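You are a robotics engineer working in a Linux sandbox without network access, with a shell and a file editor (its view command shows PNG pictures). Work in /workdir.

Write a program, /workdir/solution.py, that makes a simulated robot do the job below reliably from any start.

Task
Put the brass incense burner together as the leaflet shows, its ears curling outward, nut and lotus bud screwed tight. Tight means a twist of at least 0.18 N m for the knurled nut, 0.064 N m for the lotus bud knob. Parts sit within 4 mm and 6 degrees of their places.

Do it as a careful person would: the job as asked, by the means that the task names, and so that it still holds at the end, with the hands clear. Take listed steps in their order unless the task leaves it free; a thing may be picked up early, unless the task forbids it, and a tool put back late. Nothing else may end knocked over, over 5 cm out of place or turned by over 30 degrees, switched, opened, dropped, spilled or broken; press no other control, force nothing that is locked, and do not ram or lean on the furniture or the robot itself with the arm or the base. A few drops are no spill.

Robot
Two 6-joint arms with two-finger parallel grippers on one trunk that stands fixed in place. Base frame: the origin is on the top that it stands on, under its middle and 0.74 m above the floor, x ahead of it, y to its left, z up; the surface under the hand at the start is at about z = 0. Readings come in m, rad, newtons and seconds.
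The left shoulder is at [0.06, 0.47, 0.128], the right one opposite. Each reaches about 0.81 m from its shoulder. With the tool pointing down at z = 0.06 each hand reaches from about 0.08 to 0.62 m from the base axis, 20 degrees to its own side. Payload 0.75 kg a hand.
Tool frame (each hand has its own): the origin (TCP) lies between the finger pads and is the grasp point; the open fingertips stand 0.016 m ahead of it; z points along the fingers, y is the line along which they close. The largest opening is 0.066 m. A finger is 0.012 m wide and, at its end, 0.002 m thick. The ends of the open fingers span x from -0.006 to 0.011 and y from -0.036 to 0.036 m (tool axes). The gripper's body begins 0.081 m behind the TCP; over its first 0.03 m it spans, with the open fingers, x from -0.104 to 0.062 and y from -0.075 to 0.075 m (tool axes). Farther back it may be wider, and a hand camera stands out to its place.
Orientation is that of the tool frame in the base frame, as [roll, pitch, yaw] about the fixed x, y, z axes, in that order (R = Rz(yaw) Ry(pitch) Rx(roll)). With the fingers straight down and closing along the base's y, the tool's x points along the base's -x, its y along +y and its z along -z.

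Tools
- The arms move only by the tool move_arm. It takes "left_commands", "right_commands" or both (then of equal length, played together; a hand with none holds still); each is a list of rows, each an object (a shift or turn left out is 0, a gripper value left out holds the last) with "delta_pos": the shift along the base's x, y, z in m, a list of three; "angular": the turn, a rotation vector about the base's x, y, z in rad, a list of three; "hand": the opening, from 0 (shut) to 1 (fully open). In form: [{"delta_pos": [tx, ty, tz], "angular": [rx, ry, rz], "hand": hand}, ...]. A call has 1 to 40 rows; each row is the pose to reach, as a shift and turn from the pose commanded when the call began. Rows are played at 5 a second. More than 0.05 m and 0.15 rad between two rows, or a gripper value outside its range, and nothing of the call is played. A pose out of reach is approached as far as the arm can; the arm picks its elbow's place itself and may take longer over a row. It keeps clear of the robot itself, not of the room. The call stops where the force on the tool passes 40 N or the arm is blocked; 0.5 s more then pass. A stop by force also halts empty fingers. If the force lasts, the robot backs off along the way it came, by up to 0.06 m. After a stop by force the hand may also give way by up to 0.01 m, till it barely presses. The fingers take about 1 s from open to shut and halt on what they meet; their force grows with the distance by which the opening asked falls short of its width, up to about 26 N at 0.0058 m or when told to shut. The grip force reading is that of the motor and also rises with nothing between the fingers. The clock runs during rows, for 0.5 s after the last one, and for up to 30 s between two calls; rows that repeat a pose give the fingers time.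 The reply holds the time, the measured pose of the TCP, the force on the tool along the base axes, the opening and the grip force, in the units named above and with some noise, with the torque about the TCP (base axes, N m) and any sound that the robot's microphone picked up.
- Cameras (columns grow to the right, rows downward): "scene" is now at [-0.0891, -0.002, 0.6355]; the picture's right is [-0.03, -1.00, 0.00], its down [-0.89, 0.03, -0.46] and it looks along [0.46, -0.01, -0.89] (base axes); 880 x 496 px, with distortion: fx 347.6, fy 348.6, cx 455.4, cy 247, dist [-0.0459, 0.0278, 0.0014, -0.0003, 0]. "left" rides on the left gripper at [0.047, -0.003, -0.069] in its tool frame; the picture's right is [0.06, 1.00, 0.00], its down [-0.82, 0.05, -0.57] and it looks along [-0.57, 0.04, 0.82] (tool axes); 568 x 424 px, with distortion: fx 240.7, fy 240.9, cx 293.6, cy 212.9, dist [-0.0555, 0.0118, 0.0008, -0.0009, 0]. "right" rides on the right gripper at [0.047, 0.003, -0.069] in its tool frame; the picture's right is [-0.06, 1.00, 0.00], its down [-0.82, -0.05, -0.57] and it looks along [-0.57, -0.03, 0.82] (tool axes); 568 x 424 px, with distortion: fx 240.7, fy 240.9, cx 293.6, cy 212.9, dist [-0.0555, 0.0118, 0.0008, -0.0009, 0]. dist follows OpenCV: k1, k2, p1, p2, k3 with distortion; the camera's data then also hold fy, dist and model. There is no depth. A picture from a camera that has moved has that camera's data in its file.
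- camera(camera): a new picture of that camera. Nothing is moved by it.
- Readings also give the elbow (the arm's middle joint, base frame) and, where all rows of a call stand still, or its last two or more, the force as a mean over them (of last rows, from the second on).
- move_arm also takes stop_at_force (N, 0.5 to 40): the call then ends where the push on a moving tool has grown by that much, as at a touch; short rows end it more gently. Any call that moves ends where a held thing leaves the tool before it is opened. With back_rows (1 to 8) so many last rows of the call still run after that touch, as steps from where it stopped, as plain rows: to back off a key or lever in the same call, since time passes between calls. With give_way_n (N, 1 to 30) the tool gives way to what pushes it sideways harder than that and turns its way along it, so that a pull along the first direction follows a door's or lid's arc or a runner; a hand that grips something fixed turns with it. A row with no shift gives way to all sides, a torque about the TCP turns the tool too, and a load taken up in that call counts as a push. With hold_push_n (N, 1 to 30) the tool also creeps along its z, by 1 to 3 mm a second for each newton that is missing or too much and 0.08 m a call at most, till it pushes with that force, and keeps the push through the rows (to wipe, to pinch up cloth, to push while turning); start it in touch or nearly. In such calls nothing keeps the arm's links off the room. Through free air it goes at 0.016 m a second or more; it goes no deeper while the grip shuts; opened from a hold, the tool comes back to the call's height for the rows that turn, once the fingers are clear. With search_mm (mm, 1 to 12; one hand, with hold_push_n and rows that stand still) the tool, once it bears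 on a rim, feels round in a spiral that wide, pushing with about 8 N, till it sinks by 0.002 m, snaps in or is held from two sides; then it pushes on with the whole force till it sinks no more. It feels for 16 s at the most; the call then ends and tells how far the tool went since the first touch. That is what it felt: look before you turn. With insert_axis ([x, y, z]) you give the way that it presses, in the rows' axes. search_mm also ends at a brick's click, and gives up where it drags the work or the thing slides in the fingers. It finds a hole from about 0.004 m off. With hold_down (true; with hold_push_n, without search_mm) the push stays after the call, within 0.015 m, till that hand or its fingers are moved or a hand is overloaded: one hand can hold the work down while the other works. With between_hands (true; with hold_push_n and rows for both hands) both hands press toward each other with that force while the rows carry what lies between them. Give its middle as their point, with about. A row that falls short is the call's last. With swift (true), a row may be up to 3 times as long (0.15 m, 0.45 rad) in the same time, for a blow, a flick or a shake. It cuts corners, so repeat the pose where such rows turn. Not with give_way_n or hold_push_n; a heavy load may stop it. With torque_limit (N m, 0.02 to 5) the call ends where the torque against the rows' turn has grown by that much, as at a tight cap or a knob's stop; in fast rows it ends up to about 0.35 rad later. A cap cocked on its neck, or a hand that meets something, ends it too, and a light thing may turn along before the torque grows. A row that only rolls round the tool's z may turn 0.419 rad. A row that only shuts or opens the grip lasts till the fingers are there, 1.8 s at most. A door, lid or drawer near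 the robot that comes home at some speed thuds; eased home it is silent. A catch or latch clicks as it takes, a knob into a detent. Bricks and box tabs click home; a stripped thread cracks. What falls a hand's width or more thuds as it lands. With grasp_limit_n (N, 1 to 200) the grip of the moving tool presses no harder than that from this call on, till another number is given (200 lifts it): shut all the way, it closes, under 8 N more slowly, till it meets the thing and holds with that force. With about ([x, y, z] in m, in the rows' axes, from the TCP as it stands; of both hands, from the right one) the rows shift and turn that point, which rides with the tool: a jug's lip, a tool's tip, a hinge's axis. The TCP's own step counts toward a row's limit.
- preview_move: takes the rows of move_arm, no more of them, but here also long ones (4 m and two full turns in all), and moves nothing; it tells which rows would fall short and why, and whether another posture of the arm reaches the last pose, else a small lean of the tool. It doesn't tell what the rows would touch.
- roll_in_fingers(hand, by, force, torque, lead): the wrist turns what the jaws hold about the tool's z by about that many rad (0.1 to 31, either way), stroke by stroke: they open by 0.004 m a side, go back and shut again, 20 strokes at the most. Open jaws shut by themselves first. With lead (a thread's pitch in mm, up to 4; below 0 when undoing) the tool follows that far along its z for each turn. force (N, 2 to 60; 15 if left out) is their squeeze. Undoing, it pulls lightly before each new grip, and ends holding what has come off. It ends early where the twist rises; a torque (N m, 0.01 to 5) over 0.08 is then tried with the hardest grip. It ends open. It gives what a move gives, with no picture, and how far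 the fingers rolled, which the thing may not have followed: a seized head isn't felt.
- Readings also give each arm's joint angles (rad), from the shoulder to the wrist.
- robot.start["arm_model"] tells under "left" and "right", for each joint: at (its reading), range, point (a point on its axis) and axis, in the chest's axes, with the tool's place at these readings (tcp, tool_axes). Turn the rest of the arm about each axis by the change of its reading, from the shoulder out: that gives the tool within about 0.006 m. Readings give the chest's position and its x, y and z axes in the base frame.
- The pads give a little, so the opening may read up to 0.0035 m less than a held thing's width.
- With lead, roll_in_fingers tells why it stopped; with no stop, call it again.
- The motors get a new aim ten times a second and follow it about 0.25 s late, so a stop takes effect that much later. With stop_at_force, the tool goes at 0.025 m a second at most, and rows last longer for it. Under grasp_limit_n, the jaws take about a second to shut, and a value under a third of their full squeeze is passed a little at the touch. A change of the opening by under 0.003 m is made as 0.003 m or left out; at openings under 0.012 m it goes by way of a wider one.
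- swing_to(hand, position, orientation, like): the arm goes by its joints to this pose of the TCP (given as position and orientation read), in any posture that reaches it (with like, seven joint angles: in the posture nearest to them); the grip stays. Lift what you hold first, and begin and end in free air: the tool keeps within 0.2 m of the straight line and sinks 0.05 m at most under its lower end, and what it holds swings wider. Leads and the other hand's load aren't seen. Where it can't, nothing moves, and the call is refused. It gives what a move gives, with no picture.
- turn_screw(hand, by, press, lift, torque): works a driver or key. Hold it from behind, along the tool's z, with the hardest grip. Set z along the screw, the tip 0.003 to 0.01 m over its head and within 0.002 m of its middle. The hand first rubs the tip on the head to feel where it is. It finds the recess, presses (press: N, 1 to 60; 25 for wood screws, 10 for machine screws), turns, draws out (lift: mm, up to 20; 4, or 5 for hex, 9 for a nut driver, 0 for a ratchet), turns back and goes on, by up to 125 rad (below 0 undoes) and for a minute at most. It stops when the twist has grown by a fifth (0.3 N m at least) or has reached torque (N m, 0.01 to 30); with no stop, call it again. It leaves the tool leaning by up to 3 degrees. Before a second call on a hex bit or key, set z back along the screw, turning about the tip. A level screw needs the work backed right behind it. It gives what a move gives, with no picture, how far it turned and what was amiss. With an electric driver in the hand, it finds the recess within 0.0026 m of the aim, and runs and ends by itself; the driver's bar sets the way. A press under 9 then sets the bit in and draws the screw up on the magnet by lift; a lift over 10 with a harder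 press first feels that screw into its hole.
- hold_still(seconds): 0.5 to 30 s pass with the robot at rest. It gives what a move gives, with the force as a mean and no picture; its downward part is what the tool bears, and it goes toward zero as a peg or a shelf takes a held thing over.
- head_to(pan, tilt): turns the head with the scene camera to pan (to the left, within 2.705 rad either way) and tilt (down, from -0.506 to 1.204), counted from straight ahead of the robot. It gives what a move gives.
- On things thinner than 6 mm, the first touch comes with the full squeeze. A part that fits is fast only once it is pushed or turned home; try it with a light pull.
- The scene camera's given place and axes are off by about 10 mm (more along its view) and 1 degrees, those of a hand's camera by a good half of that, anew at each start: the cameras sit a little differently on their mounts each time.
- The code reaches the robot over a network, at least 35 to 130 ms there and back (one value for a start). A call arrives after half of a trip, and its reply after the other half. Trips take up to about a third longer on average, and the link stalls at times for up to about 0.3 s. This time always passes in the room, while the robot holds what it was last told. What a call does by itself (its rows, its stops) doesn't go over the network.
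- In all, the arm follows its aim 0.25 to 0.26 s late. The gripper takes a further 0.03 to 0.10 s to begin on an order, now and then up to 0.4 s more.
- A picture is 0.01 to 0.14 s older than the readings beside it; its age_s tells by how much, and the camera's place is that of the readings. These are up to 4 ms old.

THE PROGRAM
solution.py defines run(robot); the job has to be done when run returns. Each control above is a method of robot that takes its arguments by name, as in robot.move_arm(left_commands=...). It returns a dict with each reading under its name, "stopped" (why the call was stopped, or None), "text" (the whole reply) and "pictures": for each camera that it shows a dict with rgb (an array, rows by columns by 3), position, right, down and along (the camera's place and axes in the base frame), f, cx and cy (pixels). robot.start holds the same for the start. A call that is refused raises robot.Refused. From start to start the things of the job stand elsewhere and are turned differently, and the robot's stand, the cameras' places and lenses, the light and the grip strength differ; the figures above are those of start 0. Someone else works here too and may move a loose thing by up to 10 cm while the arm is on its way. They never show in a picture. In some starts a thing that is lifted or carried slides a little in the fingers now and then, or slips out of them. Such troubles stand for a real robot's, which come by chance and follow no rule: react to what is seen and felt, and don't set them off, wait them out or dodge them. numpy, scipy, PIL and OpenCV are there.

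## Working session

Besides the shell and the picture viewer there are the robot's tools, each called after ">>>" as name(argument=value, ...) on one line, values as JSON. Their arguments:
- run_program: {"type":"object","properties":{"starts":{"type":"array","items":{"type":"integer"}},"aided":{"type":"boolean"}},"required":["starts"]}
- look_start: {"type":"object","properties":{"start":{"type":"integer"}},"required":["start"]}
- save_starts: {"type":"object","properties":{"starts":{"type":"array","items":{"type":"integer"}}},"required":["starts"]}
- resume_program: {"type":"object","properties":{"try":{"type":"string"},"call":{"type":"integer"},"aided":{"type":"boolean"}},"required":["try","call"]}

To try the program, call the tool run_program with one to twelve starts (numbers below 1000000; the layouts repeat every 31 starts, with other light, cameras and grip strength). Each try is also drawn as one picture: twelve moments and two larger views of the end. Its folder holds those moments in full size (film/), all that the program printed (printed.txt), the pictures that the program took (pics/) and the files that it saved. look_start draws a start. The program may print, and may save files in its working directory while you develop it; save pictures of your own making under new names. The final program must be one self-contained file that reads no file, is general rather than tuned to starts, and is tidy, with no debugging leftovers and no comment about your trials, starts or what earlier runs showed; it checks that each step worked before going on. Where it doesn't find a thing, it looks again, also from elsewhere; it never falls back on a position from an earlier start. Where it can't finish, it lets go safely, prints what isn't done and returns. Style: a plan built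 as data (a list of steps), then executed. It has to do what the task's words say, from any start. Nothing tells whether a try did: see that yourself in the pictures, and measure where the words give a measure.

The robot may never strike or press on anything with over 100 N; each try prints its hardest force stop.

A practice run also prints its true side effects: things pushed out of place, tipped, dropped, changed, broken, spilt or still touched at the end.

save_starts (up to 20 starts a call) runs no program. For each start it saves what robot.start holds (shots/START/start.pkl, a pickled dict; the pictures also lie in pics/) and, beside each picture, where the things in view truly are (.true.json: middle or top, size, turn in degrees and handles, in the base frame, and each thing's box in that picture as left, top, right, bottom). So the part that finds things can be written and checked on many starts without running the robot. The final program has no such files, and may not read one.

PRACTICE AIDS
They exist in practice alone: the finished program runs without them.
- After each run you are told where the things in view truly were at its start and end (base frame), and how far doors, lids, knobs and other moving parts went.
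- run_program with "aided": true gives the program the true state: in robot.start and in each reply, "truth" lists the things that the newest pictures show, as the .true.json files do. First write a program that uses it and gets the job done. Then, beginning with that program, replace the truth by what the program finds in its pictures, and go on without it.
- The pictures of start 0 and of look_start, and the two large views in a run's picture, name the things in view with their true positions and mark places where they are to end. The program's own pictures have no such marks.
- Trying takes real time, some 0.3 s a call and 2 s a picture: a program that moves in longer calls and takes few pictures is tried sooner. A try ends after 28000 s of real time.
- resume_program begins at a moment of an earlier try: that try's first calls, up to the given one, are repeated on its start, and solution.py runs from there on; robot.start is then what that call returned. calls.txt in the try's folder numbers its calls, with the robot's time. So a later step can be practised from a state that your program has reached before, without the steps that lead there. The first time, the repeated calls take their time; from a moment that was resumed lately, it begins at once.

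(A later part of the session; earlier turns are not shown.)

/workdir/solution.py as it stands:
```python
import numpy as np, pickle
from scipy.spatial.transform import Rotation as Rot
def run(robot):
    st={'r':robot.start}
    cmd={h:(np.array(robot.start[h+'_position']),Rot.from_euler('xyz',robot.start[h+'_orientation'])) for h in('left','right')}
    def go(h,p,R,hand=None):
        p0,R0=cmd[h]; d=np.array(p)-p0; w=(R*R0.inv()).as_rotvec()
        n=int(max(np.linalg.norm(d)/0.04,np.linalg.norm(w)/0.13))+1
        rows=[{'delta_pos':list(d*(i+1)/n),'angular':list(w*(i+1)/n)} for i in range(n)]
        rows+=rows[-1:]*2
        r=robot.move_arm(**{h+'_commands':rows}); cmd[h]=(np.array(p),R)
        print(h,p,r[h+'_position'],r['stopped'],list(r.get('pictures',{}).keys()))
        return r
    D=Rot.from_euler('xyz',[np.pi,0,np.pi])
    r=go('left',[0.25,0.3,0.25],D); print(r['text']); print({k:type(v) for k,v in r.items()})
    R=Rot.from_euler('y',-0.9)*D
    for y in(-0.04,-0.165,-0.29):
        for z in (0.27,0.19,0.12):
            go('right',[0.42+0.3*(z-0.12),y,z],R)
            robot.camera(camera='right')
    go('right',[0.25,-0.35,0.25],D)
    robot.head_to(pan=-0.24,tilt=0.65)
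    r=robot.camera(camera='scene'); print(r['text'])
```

View /workdir/view/a.png

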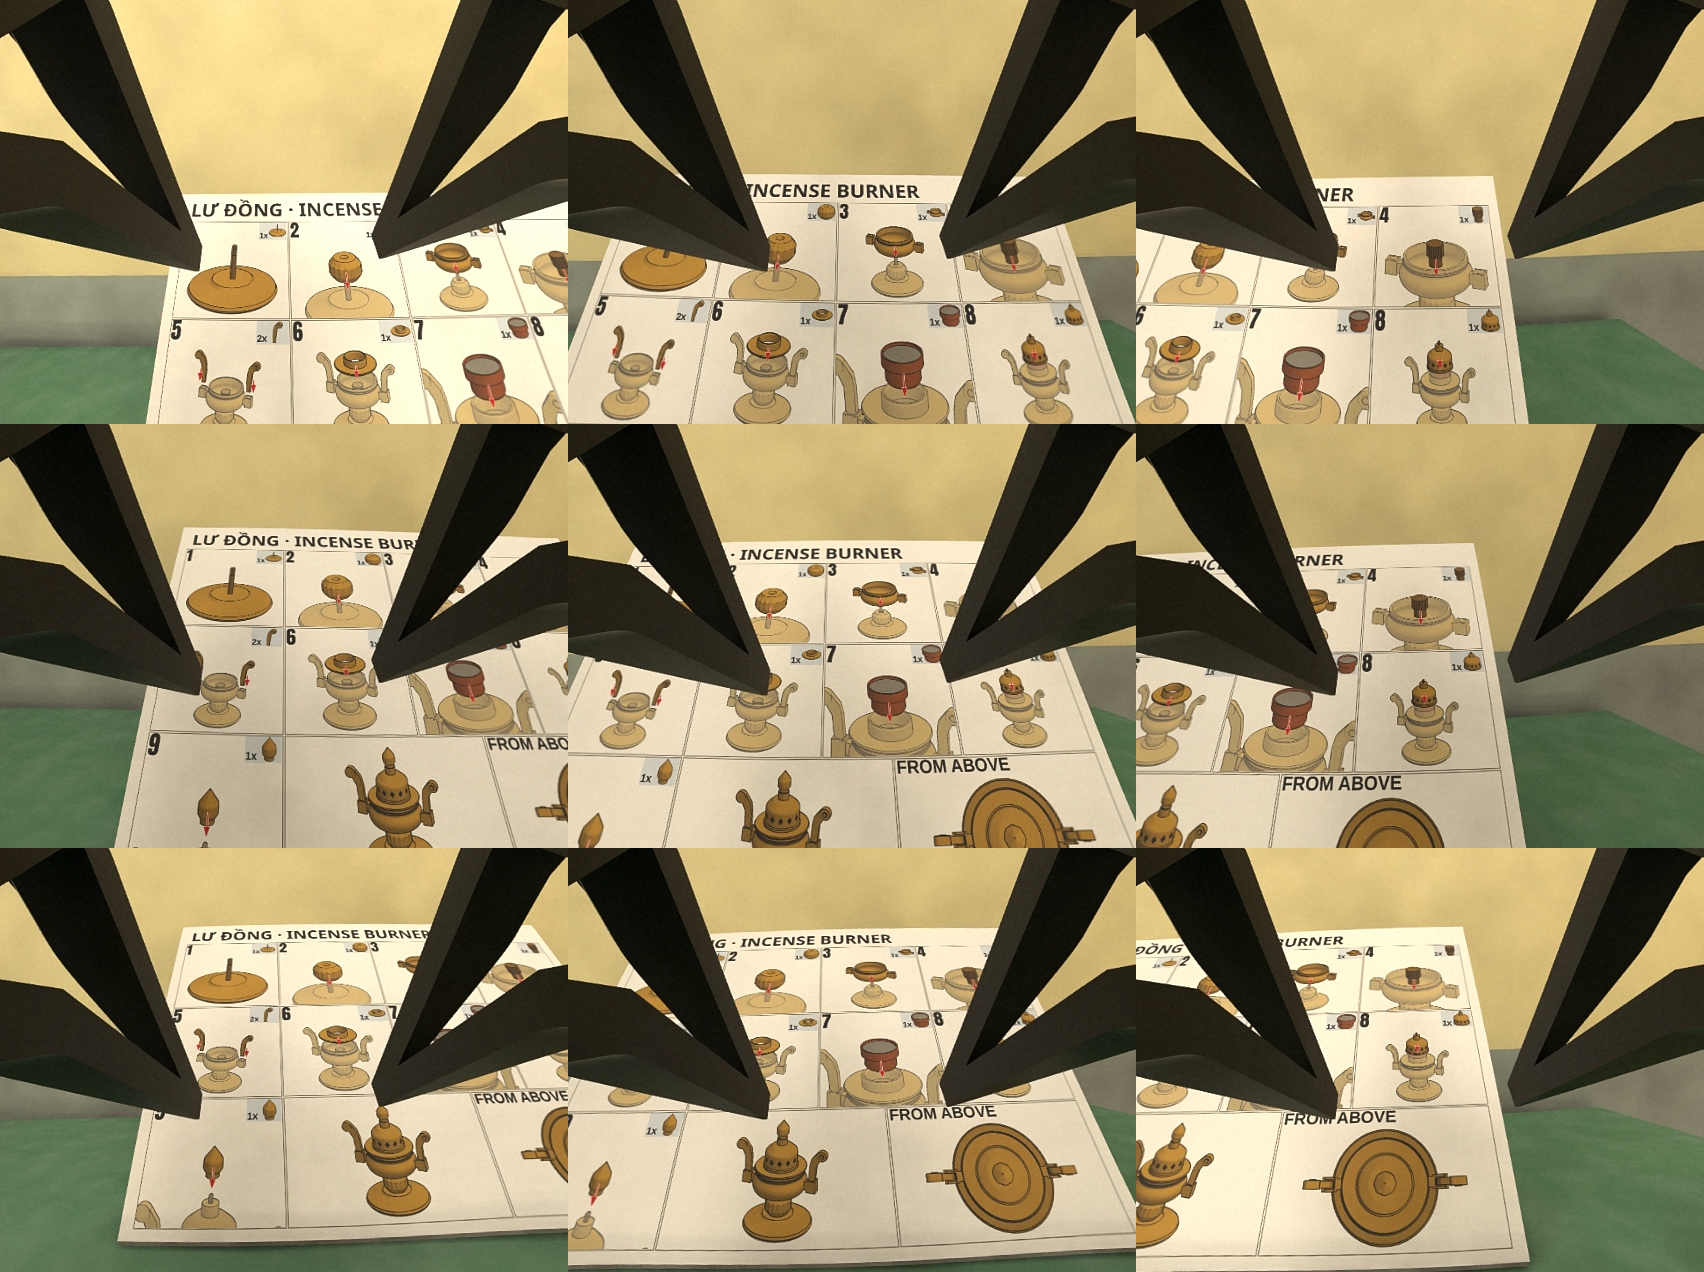

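```bash
cd /workdir; ls runs/004_start0/film; python3 -c "
from PIL import Image; import glob
for f in sorted(glob.glob('runs/004_start0/film/*'))[-3:]+['runs/004_start0/film.png']: print(f,Image.open(f).size)"
cat > tools/dev.py <<'E'
import numpy as np, pickle
from scipy.spatial.transform import Rotation as Rot
DOWN=Rot.from_euler('xyz',[np.pi,0,np.pi])
def tool(yaw,pitch=0.0):
    return Rot.from_euler('z',yaw)*Rot.from_euler('y',-pitch)*DOWN
class Dev:
    def __init__(s,robot):
        s.robot=robot; s.r=robot.start; s.log=[('start',None,robot.start)]
        s.cmd={h:s.pose(h) for h in('left','right')}
    def pose(s,h):
        return np.array(s.r[h+'_position']),Rot.from_euler('xyz',s.r[h+'_orientation'])
    def call(s,name,**k):
        r=getattr(s.robot,name)(**k); s.log.append((name,k,r))
        if 'left_position' in r: s.r=r
        return r
    def go(s,h,p,R,hand=None,hold=2,step=0.04,**k):
        p0,R0=s.cmd[h]; d=np.array(p)-p0; w=(R*R0.inv()).as_rotvec()
        n=int(max(np.linalg.norm(d)/step,np.linalg.norm(w)/0.13))+1
        rows=[{'delta_pos':list(d*(i+1)/n),'angular':list(w*(i+1)/n)} for i in range(n)]
        if hand is not None:
            for q in rows: q['hand']=hand
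        rows+=rows[-1:]*hold
        r=s.call('move_arm',**{h+'_commands':rows},**k); s.cmd[h]=(np.array(p,float),R)
        if r['stopped']: print('STOP',r['stopped'])
        return r
    def shot(s,c,tag=None):
        r=s.call('camera',camera=c); s.log[-1]=('camera',dict(camera=c,tag=tag),dict(r,state={k:v for k,v in s.r.items() if k!='pictures'})); return r
    def save(s):
        pickle.dump(s.log,open('log.pkl','wb'))
E
cat tools/dev.py > solution.py; cat >> solution.py <<'E'
def run(robot):
    d=Dev(robot)
    T={}
    for o in robot.start['truth']: T.setdefault(o['name'],o)
    SH={'left':np.array([.06,.47]),'right':np.array([.06,-.47])}
    def view(h,name,yaw,pitch,dist,dz=0,centre=None):
        c=np.array(T[name]['centre'] if centre is None else centre)+[0,0,dz]
        R=tool(yaw,pitch)
        look=R.apply([-0.57,0,0.82]); look=R.apply([-0.45,0,0.89]) if 0 else look
        up=R.apply([0.82,0,0.57])
        ray=look+0.3*up; ray/=np.linalg.norm(ray)
        cam=c-ray*dist
        p=cam-R.apply([0.047,0,-0.069])
        p[2]=max(p[2],0.05)
        d.go(h,[p[0],p[1],0.17],R); d.go(h,p,R); d.shot(h,name); 
        print(name,np.round(p,3),d.r[h+'_position'])
        d.go(h,[p[0],p[1],0.17],R)
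    d.go('left',[0.25,0.3,0.25],DOWN)
    # leaflet close-ups
    R=tool(0,1.0)
    for y,z in((-0.03,0.25),(-0.11,0.25),(-0.2,0.25),(-0.3,0.25),(-0.03,0.17),(-0.12,0.17),(-0.2,0.17),(-0.3,0.17),(-0.04,0.09),(-0.17,0.1)):
        d.go('right',[0.46+0.68*(z-0.09),y,z+0.012],R); d.shot('right','leaflet')
    d.go('right',[0.3,-0.2,0.22],DOWN)
    d.save()
E
```

```text
00_0s.png
01_6s.png
02_6s.png
03_11s.png
04_11s.png
05_17s.png
06_17s.png
07_22s.png
08_22s.png
09_22s.png
10_22s.png
11_22s.png
runs/004_start0/film/09_22s.png (640, 400)
runs/004_start0/film/10_22s.png (640, 400)
runs/004_start0/film/11_22s.png (640, 400)
runs/004_start0/film.png (1280, 1000)
```

>>> run_program(starts=[0], aided=true)

```text
start 0: the program ran to its end; ended at 24 s after 22 calls; force stops 0; side effects: none; picture: runs/005_start0/film.png
truly, at the start (base frame, m): burner foot middle [0.181, -0.047, 0.04], turned 111.0 degrees; burner stem middle [0.399, -0.427, 0.018], turned 64.0 degrees; burner bowl middle [0.182, 0.143, 0.028], turned -93.0 degrees; burner ear middle [0.187, 0.3, 0.05], turned -102.0 degrees; burner ear middle [0.204, 0.377, 0.05], turned 78.0 degrees; burner neck middle [0.337, -0.226, 0.014], turned -102.0 degrees; copper ash cup middle [0.282, -0.368, 0.018], turned 109.0 degrees; burner lid middle [0.456, 0.251, 0.037], turned 105.0 degrees; knurled nut middle [0.108, -0.239, 0.013], turned -2.0 degrees; lotus bud knob middle [0.424, 0.134, 0.013], turned -170.0 degrees; leaflet middle [0.58, -0.165, 0.133], turned -94.0 degrees; ear stand middle [0.195, 0.339, 0.014], turned -102.0 degrees
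truly, at the end (base frame, m): burner foot middle [0.181, -0.047, 0.04], turned 111.0 degrees; burner stem middle [0.399, -0.427, 0.018], turned 64.0 degrees; burner bowl middle [0.182, 0.143, 0.028], turned -93.0 degrees; burner ear middle [0.187, 0.3, 0.05], turned -102.0 degrees; burner ear middle [0.204, 0.377, 0.05], turned 78.0 degrees; burner neck middle [0.337, -0.226, 0.014], turned -102.0 degrees; copper ash cup middle [0.282, -0.368, 0.018], turned 109.0 degrees; burner lid middle [0.456, 0.251, 0.037], turned 105.0 degrees; knurled nut middle [0.108, -0.239, 0.013], turned -2.0 degrees; lotus bud knob middle [0.424, 0.134, 0.013], turned -170.0 degrees; ear stand middle [0.195, 0.339, 0.014], turned -102.0 degrees; leaflet middle [0.58, -0.165, 0.133], turned -94.0 degrees
```

```bash
cd /workdir; cat > tools/mos.py <<'E'
import sys,glob
from PIL import Image
def mosaic(ims,cols,out,scale=1):
    ims=[Image.open(i) if isinstance(i,str) else (Image.fromarray(i) if not isinstance(i,Image.Image) else i) for i in ims]
    w=max(i.size[0] for i in ims); h=max(i.size[1] for i in ims)
    W=Image.new('RGB',(w*cols,h*((len(ims)+cols-1)//cols)))
    for k,i in enumerate(ims): W.paste(i,((k%cols)*w,(k//cols)*h))
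    if scale!=1: W=W.resize((int(W.size[0]*scale),int(W.size[1]*scale)),Image.LANCZOS)
    W.save(out)
E
python3 - <<'E'
import sys; sys.path.insert(0,'tools')
from mos import *
fs=sorted(glob.glob('runs/005_start0/pics/*right.png'))[1:]
ims=[Image.open(f).rotate(180).crop((100,150,470,424)) for f in fs]
mosaic(ims,4,'view/a.png',1.2)
E
```

```text
(no output)
```

View /workdir/view/a.png

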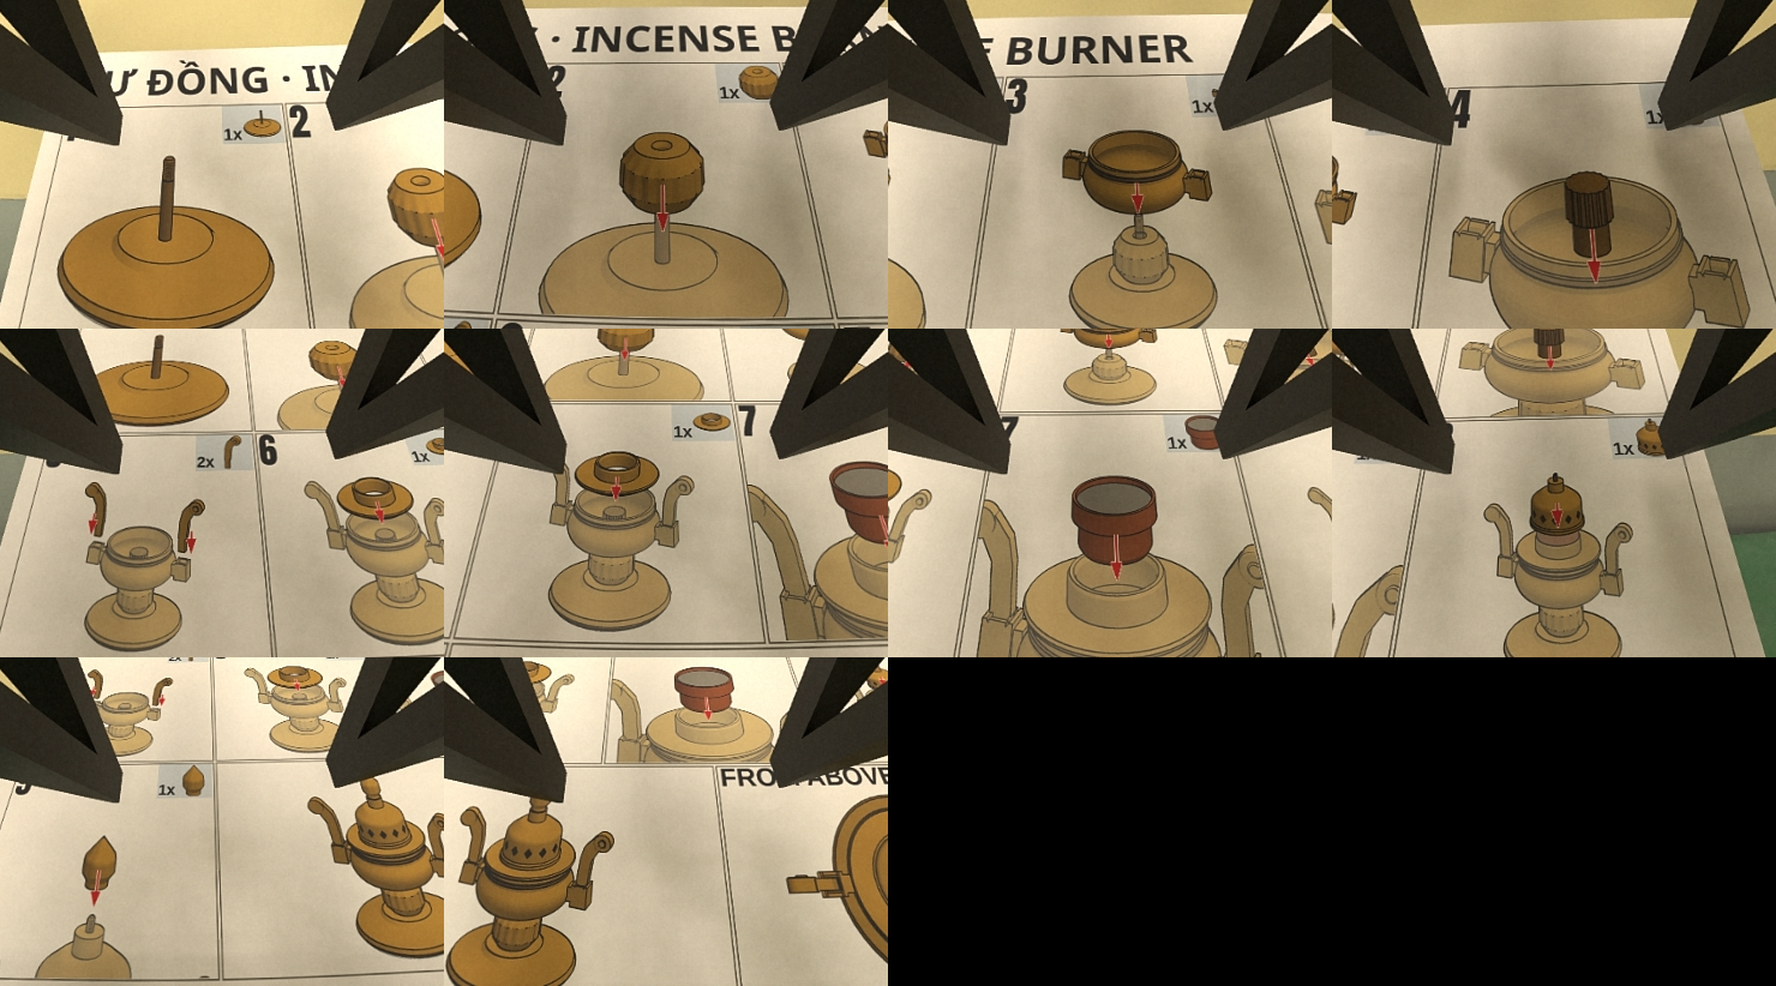

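View /workdir/runs/005_start0/film.png

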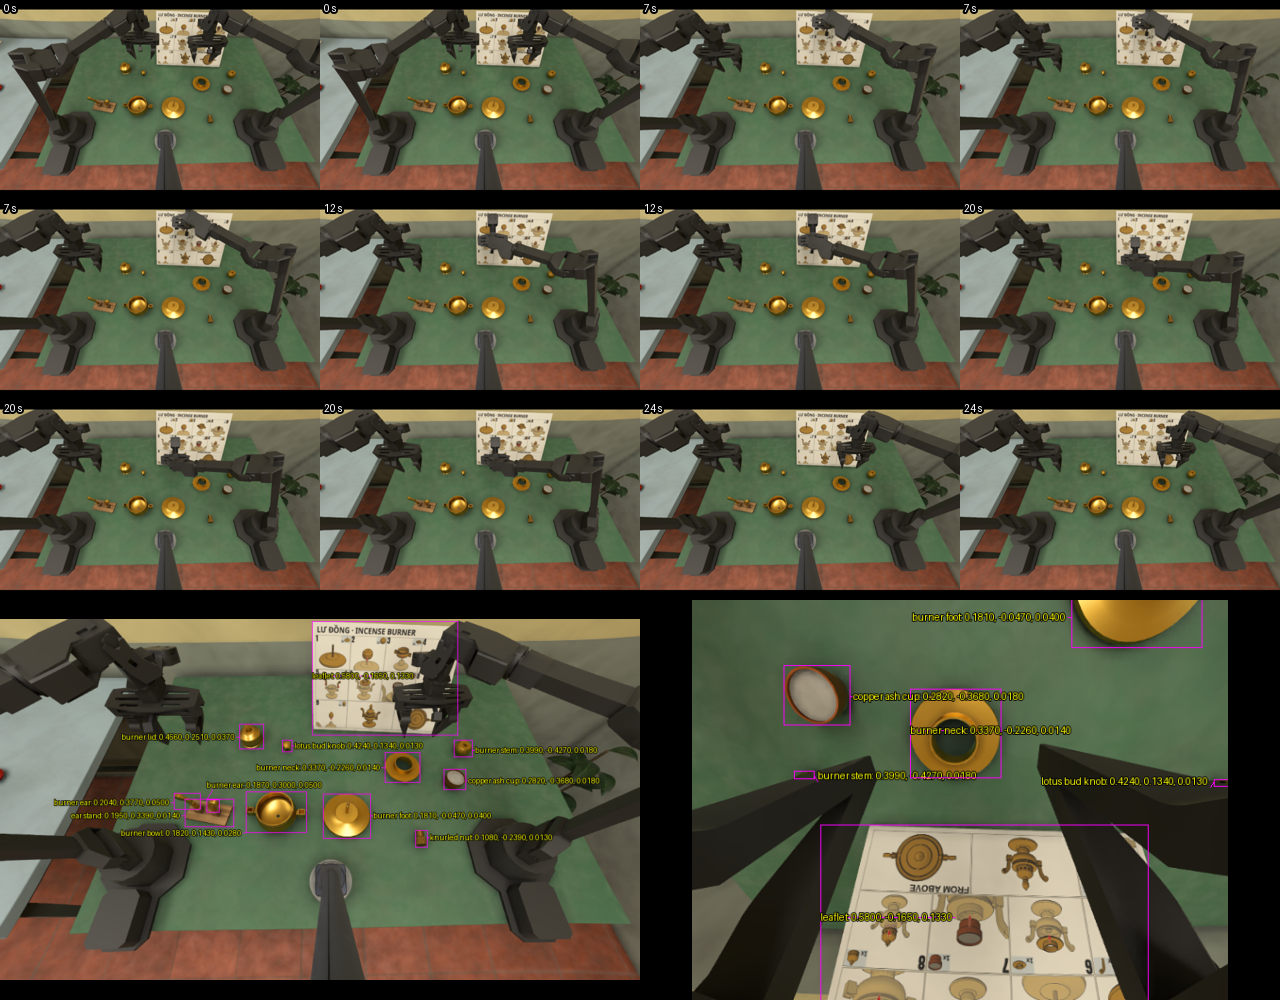

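```bash
cd /workdir; cat tools/dev.py > solution.py; cat >> solution.py <<'E'
def run(robot):
    d=Dev(robot)
    T={}
    for o in robot.start['truth']: T.setdefault(o['name'],o)
    def view(h,name,yaw,pitch,dist,dz=0,k=0.38,zmin=0.06):
        c=np.array(T[name]['centre'])+[0,0,dz]
        R=tool(np.radians(yaw),pitch)
        look=R.apply([-0.57,0,0.82])
        up=R.apply([0.82,0,0.57])
        ray=look+k*up; ray/=np.linalg.norm(ray)
        cam=c-ray*dist
        p=cam-R.apply([0.047,0,-0.069])
        p[2]=max(p[2],zmin)
        d.go(h,[p[0],p[1],0.17],R); d.go(h,p,R); d.shot(h,name); 
        print(name,np.round(p,3),d.r[h+'_position'])
        d.go(h,[p[0],p[1],0.17],R)
    d.go('left',[0.25,0.35,0.25],DOWN)
    for n,y,dt,ds in(('burner stem',0,.13,.13),('copper ash cup',30,.13,.13),('burner neck',30,.15,.14),('knurled nut',88,.12,.12),('burner foot',70,.2,.17)):
        view('right',n,y,0,dt,zmin=0.11 if 'foot' in n else .06)
        view('right',n,y,0.55,ds)
        view('right',n,y,1.0,ds,k=0.25,zmin=0.04 if 'foot' not in n else 0.06)
    d.go('right',[0.25,-0.35,0.25],DOWN)
    for n,y,dt,ds in(('burner lid',-30,.15,.14),('lotus bud knob',-80,.12,.12),('burner bowl',-170,.17,.17),('ear stand',-12,.19,.17)):
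        if 'bowl' in n: 
            view('left',n,-3,0,dt,zmin=.1); view('left',n,-93,0,dt,zmin=.13); view('left',n,-150,.6,dt,zmin=.1); view('left',n,-3,.8,.15,zmin=.08);continue
        if 'stand' in n:
            view('left',n,-12,0,dt,zmin=.125); view('left',n,-102,0,dt,zmin=.125); view('left',n,-12,.5,.17,dz=.03,zmin=.12);continue
        view('left',n,y,0,dt,zmin=.1 if 'lid' in n else .06)
        view('left',n,y,0.55,ds,zmin=.1 if n=='lotus bud knob' else .06)
        if 'lid' in n: view('left',n,y,1.0,ds,k=0.25,zmin=0.05)
    d.save()
E
```

```text
(no output)
```

>>> run_program(starts=[0], aided=true)

```text
start 0: the program ran to its end; ended at 156 s after 110 calls; force stops 0; side effects: none; picture: runs/006_start0/film.png
truly, at the start (base frame, m): burner foot middle [0.181, -0.047, 0.04], turned 111.0 degrees; burner stem middle [0.399, -0.427, 0.018], turned 64.0 degrees; burner bowl middle [0.182, 0.143, 0.028], turned -93.0 degrees; burner ear middle [0.187, 0.3, 0.05], turned -102.0 degrees; burner ear middle [0.204, 0.377, 0.05], turned 78.0 degrees; burner neck middle [0.337, -0.226, 0.014], turned -102.0 degrees; copper ash cup middle [0.282, -0.368, 0.018], turned 109.0 degrees; burner lid middle [0.456, 0.251, 0.037], turned 105.0 degrees; knurled nut middle [0.108, -0.239, 0.013], turned -2.0 degrees; lotus bud knob middle [0.424, 0.134, 0.013], turned -170.0 degrees; leaflet middle [0.58, -0.165, 0.133], turned -94.0 degrees; ear stand middle [0.195, 0.339, 0.014], turned -102.0 degrees
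truly, at the end (base frame, m): burner foot middle [0.181, -0.047, 0.04], turned 111.0 degrees; burner stem middle [0.489, -0.424, 0.018], turned 65.0 degrees; burner bowl middle [0.182, 0.143, 0.028], turned -93.0 degrees; burner ear middle [0.187, 0.3, 0.05], turned -102.0 degrees; burner ear middle [0.204, 0.377, 0.05], turned 78.0 degrees; burner neck middle [0.337, -0.226, 0.014], turned -102.0 degrees; copper ash cup middle [0.282, -0.368, 0.018], turned 109.0 degrees; burner lid middle [0.456, 0.251, 0.037], turned 105.0 degrees; knurled nut middle [0.108, -0.239, 0.013], turned -2.0 degrees; lotus bud knob middle [0.424, 0.134, 0.013], turned -170.0 degrees; ear stand middle [0.195, 0.339, 0.014], turned -102.0 degrees; leaflet middle [0.58, -0.165, 0.133], turned -94.0 degrees
burner stem [ 0.415 -0.427  0.075] [0.4137, -0.4283, 0.083]
burner stem [ 0.382 -0.427  0.075] [0.3816, -0.4269, 0.0802]
burner stem [ 0.355 -0.427  0.047] [0.3576, -0.427, 0.0551]
copper ash cup [ 0.295 -0.36   0.075] [0.2951, -0.3613, 0.0818]
copper ash cup [ 0.268 -0.376  0.075] [0.2677, -0.3762, 0.0828]
copper ash cup [ 0.244 -0.39   0.047] [0.2422, -0.3898, 0.0972]
burner neck [ 0.346 -0.221  0.091] [0.3479, -0.2206, 0.1374]
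burner neck [ 0.316 -0.238  0.078] [0.3174, -0.2389, 0.1253]
burner neck [ 0.291 -0.253  0.045] [0.2908, -0.2528, 0.0916]
knurled nut [ 0.109 -0.221  0.06 ] [0.1104, -0.2197, 0.1072]
knurled nut [ 0.108 -0.248  0.063] [0.1069, -0.2504, 0.1097]
knurled nut [ 0.107 -0.273  0.04 ] [0.1043, -0.2725, 0.0962]
burner foot [ 0.181 -0.048  0.165] [0.1834, -0.0512, 0.2195]
burner foot [ 0.166 -0.089  0.125] [0.1649, -0.0922, 0.1817]
burner foot [ 0.153 -0.125  0.077] [0.1503, -0.1271, 0.135]
burner lid [0.465 0.246 0.114] [0.4646, 0.2467, 0.1228]
burner lid [0.435 0.263 0.101] [0.4338, 0.2639, 0.1081]
burner lid [0.41  0.278 0.068] [0.4102, 0.278, 0.1689]
lotus bud knob [0.427 0.116 0.06 ] [0.4245, 0.1256, 0.1456]
lotus bud knob [0.422 0.143 0.1  ] [0.4205, 0.1518, 0.1902]
burner bowl [0.188 0.143 0.124] [0.1875, 0.1522, 0.2195]
burner bowl [0.182 0.137 0.13 ] [0.1786, 0.1448, 0.2279]
burner bowl [0.225 0.168 0.111] [0.2229, 0.1778, 0.2108]
burner bowl [0.135 0.145 0.089] [0.1336, 0.1568, 0.1932]
ear stand [0.196 0.339 0.129] [0.1942, 0.3459, 0.2299]
ear stand [0.195 0.338 0.129] [0.192, 0.346, 0.2288]
ear stand [0.155 0.347 0.131] [0.1535, 0.3552, 0.2314]
```

```bash
cd /workdir; python3 - <<'E'
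import pickle,numpy as np
L=pickle.load(open('runs/006_start0/log.pkl','rb'))
for i,(n,k,r) in enumerate(L[:30]):
    if n=='move_arm':
        h='left' if 'left_commands' in k else 'right'
        extra=[l for l in r['text'].split('\n') if not l.startswith(('left_','right_','t:','chest','head'))]
        st=[o['centre'] for o in r['truth'] if o['name']=='burner stem']
        print(i,r['t'],np.round(k[h+'_commands'][-1]['delta_pos'],3),r[h+'_position'],r[h+'_joint angles'],r[h+'_mean force'],[e for e in extra if 'joints allow' not in e],st)
E
python3 - <<'E'
import sys; sys.path.insert(0,'tools')
from mos import *
import pickle
L=pickle.load(open('runs/006_start0/log.pkl','rb'))
ims=[Image.fromarray(r['pictures'][k['camera']]['rgb']).rotate(180).crop((100,160,470,424)) for n,k,r in L if n=='camera']
mosaic(ims,6,'view/a.png',0.8)
E
```

```text
1 2.4 [-0.091  0.254  0.02 ] [0.2547, 0.3496, 0.255] [0.548, -0.428, 0.0, 1.902, 0.007, 1.665, 0.548] [6.03, -4.36, 3.72] [] [[0.399, -0.427, 0.018]]
2 5.0 [ 0.1   -0.264 -0.061] [0.4146, -0.4259, 0.1762] [0.117, 0.002, 0.0, 1.742, 0.012, 1.389, 0.11] [0.31, 0.32, 4.65] [] [[0.399, -0.427, 0.018]]
3 6.5 [ 0.     0.    -0.095] [0.4137, -0.4283, 0.083] [0.11, 0.094, 0.0, 1.957, 0.016, 1.079, 0.099] [1.77, 1.16, 4.98] [] [[0.489, -0.424, 0.018]]
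5 8.2 [0.    0.    0.095] [0.4124, -0.4275, 0.1597] [0.112, 0.031, 0.0, 1.765, 0.016, 1.379, 0.099] [-0.12, 0.43, -7.08] [] [[0.489, -0.424, 0.018]]
6 10.1 [-0.032  0.     0.   ] [0.382, -0.4262, 0.1681] [0.185, -0.401, 0.0, 2.269, -0.122, 0.752, 0.246] [10.64, 0.87, 2.76] [] [[0.489, -0.424, 0.018]]
7 11.7 [ 0.     0.    -0.095] [0.3816, -0.4269, 0.0802] [0.183, -0.255, 0.0, 2.485, -0.234, 0.363, 0.375] [1.24, -0.75, 5.82] [] [[0.489, -0.424, 0.018]]
9 13.3 [0.    0.    0.095] [0.3818, -0.4275, 0.1627] [0.182, -0.393, 0.0, 2.276, -0.119, 0.744, 0.243] [1.03, 0.66, -7.74] [] [[0.489, -0.424, 0.018]]
10 15.1 [-0.027  0.     0.   ] [0.3571, -0.429, 0.1717] [0.295, -0.668, 0.0, 2.646, -0.899, 0.307, 1.038] [9.49, 1.78, 2.35] [] [[0.489, -0.424, 0.018]]
11 17.0 [ 0.     0.    -0.123] [0.3576, -0.427, 0.0551] [0.304, -0.168, 0.0, 2.875, -2.702, 0.599, 2.939] [2.23, -0.72, 6.96] [] [[0.489, -0.424, 0.018]]
13 18.9 [0.    0.    0.123] [0.3511, -0.4278, 0.1637] [0.321, -0.675, 0.0, 2.676, -0.974, 0.319, 1.124] [2.44, -3.02, -6.24] [] [[0.489, -0.424, 0.018]]
14 21.7 [-0.06   0.067  0.   ] [0.2904, -0.363, 0.1742] [0.422, -0.332, 0.0, 2.093, 0.016, 1.375, -0.099] [-7.66, -4.31, -5.37] [] [[0.489, -0.424, 0.018]]
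15 23.3 [ 0.     0.    -0.095] [0.2951, -0.3613, 0.0818] [0.421, -0.202, 0.0, 2.307, 0.017, 1.025, -0.113] [0.53, 1.4, 5.55] [] [[0.489, -0.424, 0.018]]
17 24.9 [0.    0.    0.095] [0.2936, -0.3601, 0.1662] [0.426, -0.293, 0.0, 2.087, 0.019, 1.37, -0.103] [1.08, -0.33, -6.92] [] [[0.489, -0.424, 0.018]]
18 26.9 [-0.028 -0.016  0.   ] [0.2676, -0.3772, 0.1739] [0.316, -0.791, 0.0, 2.482, 0.148, 0.929, -0.274] [7.02, 3.89, 4.81] [] [[0.489, -0.424, 0.018]]
19 28.4 [ 0.     0.    -0.095] [0.2677, -0.3762, 0.0828] [0.311, -0.661, 0.0, 2.756, 0.269, 0.511, -0.421] [-1.01, -0.78, 6.36] [] [[0.489, -0.424, 0.018]]
21 30.1 [0.    0.    0.095] [0.2663, -0.3797, 0.1653] [0.283, -0.789, 0.0, 2.51, 0.185, 0.915, -0.325] [2.07, 1.59, -7.0] [] [[0.489, -0.424, 0.018]]
22 31.9 [-0.023 -0.014  0.   ] [0.2436, -0.3923, 0.1759] [-0.232, -1.21, 0.0, 2.801, 0.843, 0.909, -1.077] [7.93, 0.49, 4.57] [] [[0.489, -0.424, 0.018]]Traceback (most recent call last):
  File "<stdin>", line 8, in <module>
KeyError: 'right_mean force'
```

View /workdir/view/a.png

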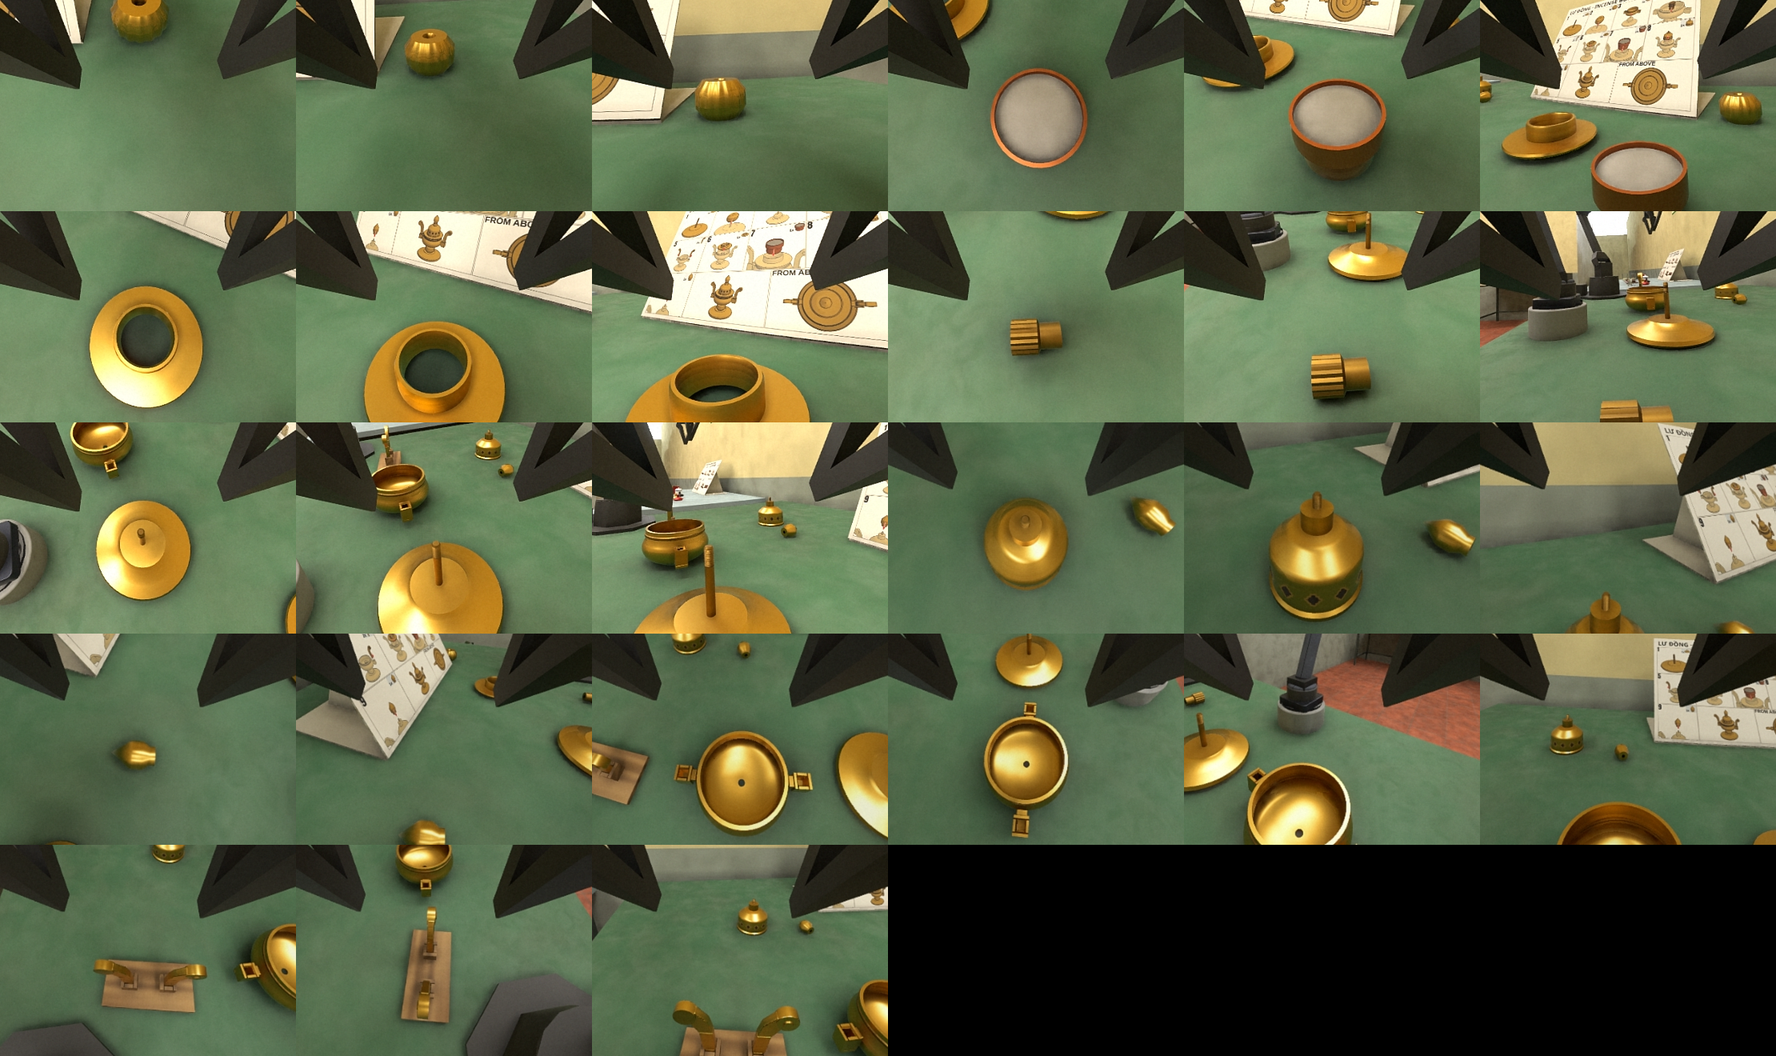

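```bash
cd /workdir; python3 - <<'E'
import pickle,numpy as np
L=pickle.load(open('runs/006_start0/log.pkl','rb'))
for i,(n,k,r) in enumerate(L):
    if n=='move_arm':
        h='left' if 'left_commands' in k else 'right'
        extra=[l for l in r['text'].split('\n') if not l.startswith(('left_','right_','t:','chest','head')) and 'joints allow' not in l]
        if extra or h+'_mean force' not in r: print(i,r['t'],np.round(k[h+'_commands'][-1]['delta_pos'],3),r[h+'_position'],r[h+'_joint angles'],r['stopped'],extra,[k for k in r if not k.startswith(('left','right'))])
E
```

```text
23 33.0 [ 0.     0.    -0.123] [0.2422, -0.3898, 0.0972] [-0.195, -1.094, 0.0, 3.063, 1.173, 0.668, -1.531] None ["right hand out of reach, approached as far as the arm can: row 3 (row 3: the arm would meet the robot's body; short by 0.007 m and 0.0 rad)"] ['stopped', 'text', 't', 'chest position', 'chest axes', 'head pan, tilt', 'truth', 'pictures']
47 65.5 [ 0.    0.   -0.13] [0.1043, -0.2725, 0.0962] [0.609, -0.97, 0.0, 3.046, 1.26, 0.801, -1.77] None ["right hand out of reach, approached as far as the arm can: row 4 (row 4: the arm would meet the robot's body; short by 0.011 m and 0.0 rad)"] ['stopped', 'text', 't', 'chest position', 'chest axes', 'head pan, tilt', 'truth', 'pictures']
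72 99.4 [ 0.     0.    -0.102] [0.4102, 0.278, 0.1689] [0.471, -0.276, 0.0, 2.389, 1.019, 0.073, -1.045] None ["left hand out of reach, approached as far as the arm can: row 1 (row 1: the arm can't take that pose from this posture; short by 0.028 m and 0.0 rad)"] ['stopped', 'text', 't', 'chest position', 'chest axes', 'head pan, tilt', 'truth', 'pictures']
75 104.2 [ 0.017 -0.161  0.   ] [0.4269, 0.1249, 0.2692] [0.744, 0.719, 0.0, 0.312, 0.031, 2.091, -0.604] None ['left hand out of reach, approached as far as the arm can: row 11 (row 11: the arm is stretched; short by 0.006 m and 0.052 rad)'] ['stopped', 'text', 't', 'chest position', 'chest axes', 'head pan, tilt', 'truth', 'pictures']
78 107.2 [0.   0.   0.11] [0.4272, 0.1233, 0.2654] [0.745, 0.745, 0.0, 0.276, 0.035, 2.11, -0.607] None ['left hand out of reach, approached as far as the arm can: row 3 (row 3: the arm is stretched; short by 0.004 m and 0.0 rad)'] ['stopped', 'text', 't', 'chest position', 'chest axes', 'head pan, tilt', 'truth', 'pictures']
```

```bash
cd /workdir
cat > tools/kin.py <<'E'
import numpy as np
from scipy.spatial.transform import Rotation as Rot
def Rz(a): c,s=np.cos(a),np.sin(a); return np.array([[c,-s,0],[s,c,0],[0,0,1.]])
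def Ry(a): c,s=np.cos(a),np.sin(a); return np.array([[c,0,s],[0,1.,0],[-s,0,c]])
L1,L2,L3,OFF=0.30588,0.2999,0.1997,0.196
def SH(h): return np.array([0.06,0.47 if h=='left' else -0.47,0.128])
def fk(h,q):
    s=1 if h=='right' else -1
    A=Rz(s*q[0]); B=A@Ry(q[1]+q[2]); R=B@Rz(s*q[3])@Ry(q[4])@Rz(s*q[5])
    return SH(h)+L1*(A@Ry(q[1]+OFF))[:,2]+L2*B[:,2]+L3*R[:,2],R
def ik(h,p,R,near):
    s=1 if h=='right' else -1
    w=p-L3*R[:,2]-SH(h); r=np.hypot(w[0],w[1]); d=np.linalg.norm(w)
    c=(d*d-L1*L1-L2*L2)/(2*L1*L2)
    if abs(c)>1: return None
    e=np.arccos(c); a=np.arctan2(r,w[2])-np.arctan2(L2*np.sin(e),L1+L2*c)
    q0=np.arctan2(w[1],w[0]); M=(Rz(q0)@Ry(a+e)).T@R
    best=None
    for sg in(1,-1):
        q4=sg*np.arccos(np.clip(M[2,2],-1,1)); q3=np.arctan2(sg*M[1,2],sg*M[0,2]); q5=np.arctan2(sg*M[2,1],-sg*M[2,0])
        q=np.array([s*q0,a-OFF,e+OFF,s*q3,q4,s*q5])
        q=near+(q-near+np.pi)%(2*np.pi)-np.pi
        if best is None or abs(q-near).sum()<abs(best-near).sum(): best=q
    return best
def Q(r,h): return np.array(r[h+'_joint angles'])[[0,1,3,4,5,6]]
def P(r,h): return np.array(r[h+'_position']),Rot.from_euler('xyz',r[h+'_orientation']).as_matrix()
E
python3 - <<'E'
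import pickle,numpy as np,sys
sys.path.insert(0,'tools')
from kin import *
np.set_printoptions(precision=1,suppress=True,linewidth=200)
for s in range(0,31,5):
    st=pickle.load(open(f'shots/{s}/start.pkl','rb'))
    print(s,st['chest position'],st['arm_model']['left']['point'][1],st['pictures']['scene']['position'].tolist(),st['pictures']['scene']['f'],st['pictures']['left']['f'],st['pictures']['right']['f'],st['head pan, tilt'],st['left_position'])
L=pickle.load(open('runs/006_start0/log.pkl','rb'))
cmd={h:P(L[0][2],h) for h in('left','right')}
qp={h:Q(L[0][2],h) for h in cmd}
for i,(n,k,r) in enumerate(L[:23]):
    if n=='move_arm':
        h='left' if 'left_commands' in k else 'right'
        row=k[h+'_commands'][-1]
        cmd[h]=(cmd[h][0]+row['delta_pos'],Rot.from_rotvec(row['angular']).as_matrix()@cmd[h][1])
        q=Q(r,h); p,R=fk(h,q); pm,Rm=P(r,h)
        qc=ik(h,*cmd[h],q); qm=ik(h,pm,Rm,q)
        print(i,'fkerr',(p-pm)*1e3,np.round(Rot.from_matrix(R@Rm.T).magnitude()*1e3,1),'q-qc',(qm-qc)*1e3,'dq',np.round(q-qp[h],2)*1e3); qp[h]=q
E
```

```text
0 [-0.0001, -0.0001, 0.1279] [0.06, 0.47, 0.0] [-0.0891, -0.002, 0.6355] 347.6 240.7 240.7 [-0.028, 1.089] [0.3413, 0.0962, 0.2304]
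5 [-0.0, -0.0001, 0.1282] [0.06, 0.47, 0.0] [-0.0866, -0.0052, 0.6378] 413.6 240.7 240.7 [-0.072, 1.056] [0.3475, 0.0705, 0.2292]
10 [-0.0, -0.0002, 0.128] [0.06, 0.47, 0.0] [-0.0956, 0.0099, 0.6308] 338.0 240.7 240.7 [0.152, 1.157] [0.2934, 0.1984, 0.2921]
15 [-0.0001, -0.0001, 0.128] [0.06, 0.47, 0.0] [-0.0948, 0.0032, 0.6309] 361.0 240.7 240.7 [0.049, 1.155] [0.3256, 0.4771, 0.2625]
20 [-0.0002, -0.0001, 0.1281] [0.06, 0.47, 0.0] [-0.0922, 0.0093, 0.6334] 337.2 240.7 240.7 [0.136, 1.119] [0.3103, 0.1719, 0.2321]
25 [-0.0001, -0.0001, 0.128] [0.06, 0.47, 0.0] [-0.088, 0.0029, 0.6365] 382.3 240.7 240.7 [0.04, 1.075] [0.3115, 0.1677, 0.2313]
30 [-0.0001, -0.0001, 0.128] [0.06, 0.47, 0.0] [-0.0963, 0.0091, 0.6303] 396.2 240.7 240.7 [0.141, 1.166] [0.3325, 0.1227, 0.2311]
1 fkerr [-0.2  0.1 -0. ] 1.6 q-qc [-14.4  13.  -26.6   5.7  10.1 -14.5] dq [-380. -840.  920.   10.  -90. -380.]
2 fkerr [-0.  -0.1  0.3] 1.5 q-qc [ -4.1  -8.6 -10.6  12.9  10.7 -10. ] dq [-760. -140.  360.   10. -240. -770.]
3 fkerr [-0.4  0.2 -0.1] 1.9 q-qc [-10.3 -22.5   0.7  14.    9.5 -20.5] dq [ -10.   90.  220.    0. -310.  -10.]
5 fkerr [-0.5  0.2 -0.2] 3.8 q-qc [ -9.6  20.1  10.9  16.3   0.5 -19.4] dq [   0.  -60. -190.    0.  300.    0.]
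6 fkerr [-0.2 -0.5 -0.6] 3.5 q-qc [ -8.5   7.5  -4.9  28.2   8.8 -29.1] dq [  70. -430.  500. -140. -630.  150.]
7 fkerr [ 0.3 -0.2  0.6] 2.6 q-qc [-11.1 -22.3   3.7  55.2  -1.5 -59.8] dq [  -0.  150.  220. -110. -390.  130.]
9 fkerr [-0.1  0.4  0.2] 2.0 q-qc [-13.5  16.7   3.5  29.9  -0.1 -33.1] dq [  -0. -140. -210.  120.  380. -130.]
10 fkerr [ 0.1 -0.1  0.1] 1.0 q-qc [ -30.4    1.7  -14.3  113.   -16.  -129.2] dq [ 110. -280.  370. -780. -440.  800.]
11 fkerr [-0.2  0.1 -0.1] 1.2 q-qc [-23.4 -43.7  -7.2 -28.3 -45.8   0.9] dq [   10.   500.   230. -1800.   290.  1900.]
13 fkerr [-0.3 -0.1 -0.4] 2.0 q-qc [ -6.   -5.2  14.6  40.1  -5.9 -45.8] dq [   20.  -510.  -200.  1730.  -280. -1820.]
14 fkerr [ 0.2 -0.   0.5] 2.6 q-qc [-12.5 -24.9   7.5  14.3  13.7  -9.3] dq [  100.   340.  -580.   990.  1060. -1220.]
15 fkerr [-0.3 -0.4 -0.3] 3.3 q-qc [-14.8 -25.2  -0.5  17.7  11.2 -24.1] dq [  -0.  130.  210.    0. -350.  -10.]
17 fkerr [0.1 0.3 0.2] 1.7 q-qc [-10.8  12.7   2.   18.8   8.3 -14.5] dq [  10.  -90. -220.    0.  350.   10.]
18 fkerr [-0.1 -0.1  0. ] 3.3 q-qc [-22.8   5.9 -19.4  24.4  30.1 -35.5] dq [-110. -500.  400.  130. -440. -170.]
19 fkerr [-0.3  0.1 -0.2] 3.1 q-qc [-30.2 -29.  -10.4  59.1  35.8 -75.1] dq [ -10.  130.  270.  120. -420. -150.]
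21 fkerr [-0.6 -0.2 -0.6] 2.0 q-qc [-57.9   8.5   6.9  63.8  16.1 -92.4] dq [ -30. -130. -250.  -80.  400.  100.]
22 fkerr [-0.1 -0.2  0.4] 3.0 q-qc [-135.5   11.4  -19.5   88.8  116.7 -127.3] dq [-520. -420.  290.  660.  -10. -750.]
```

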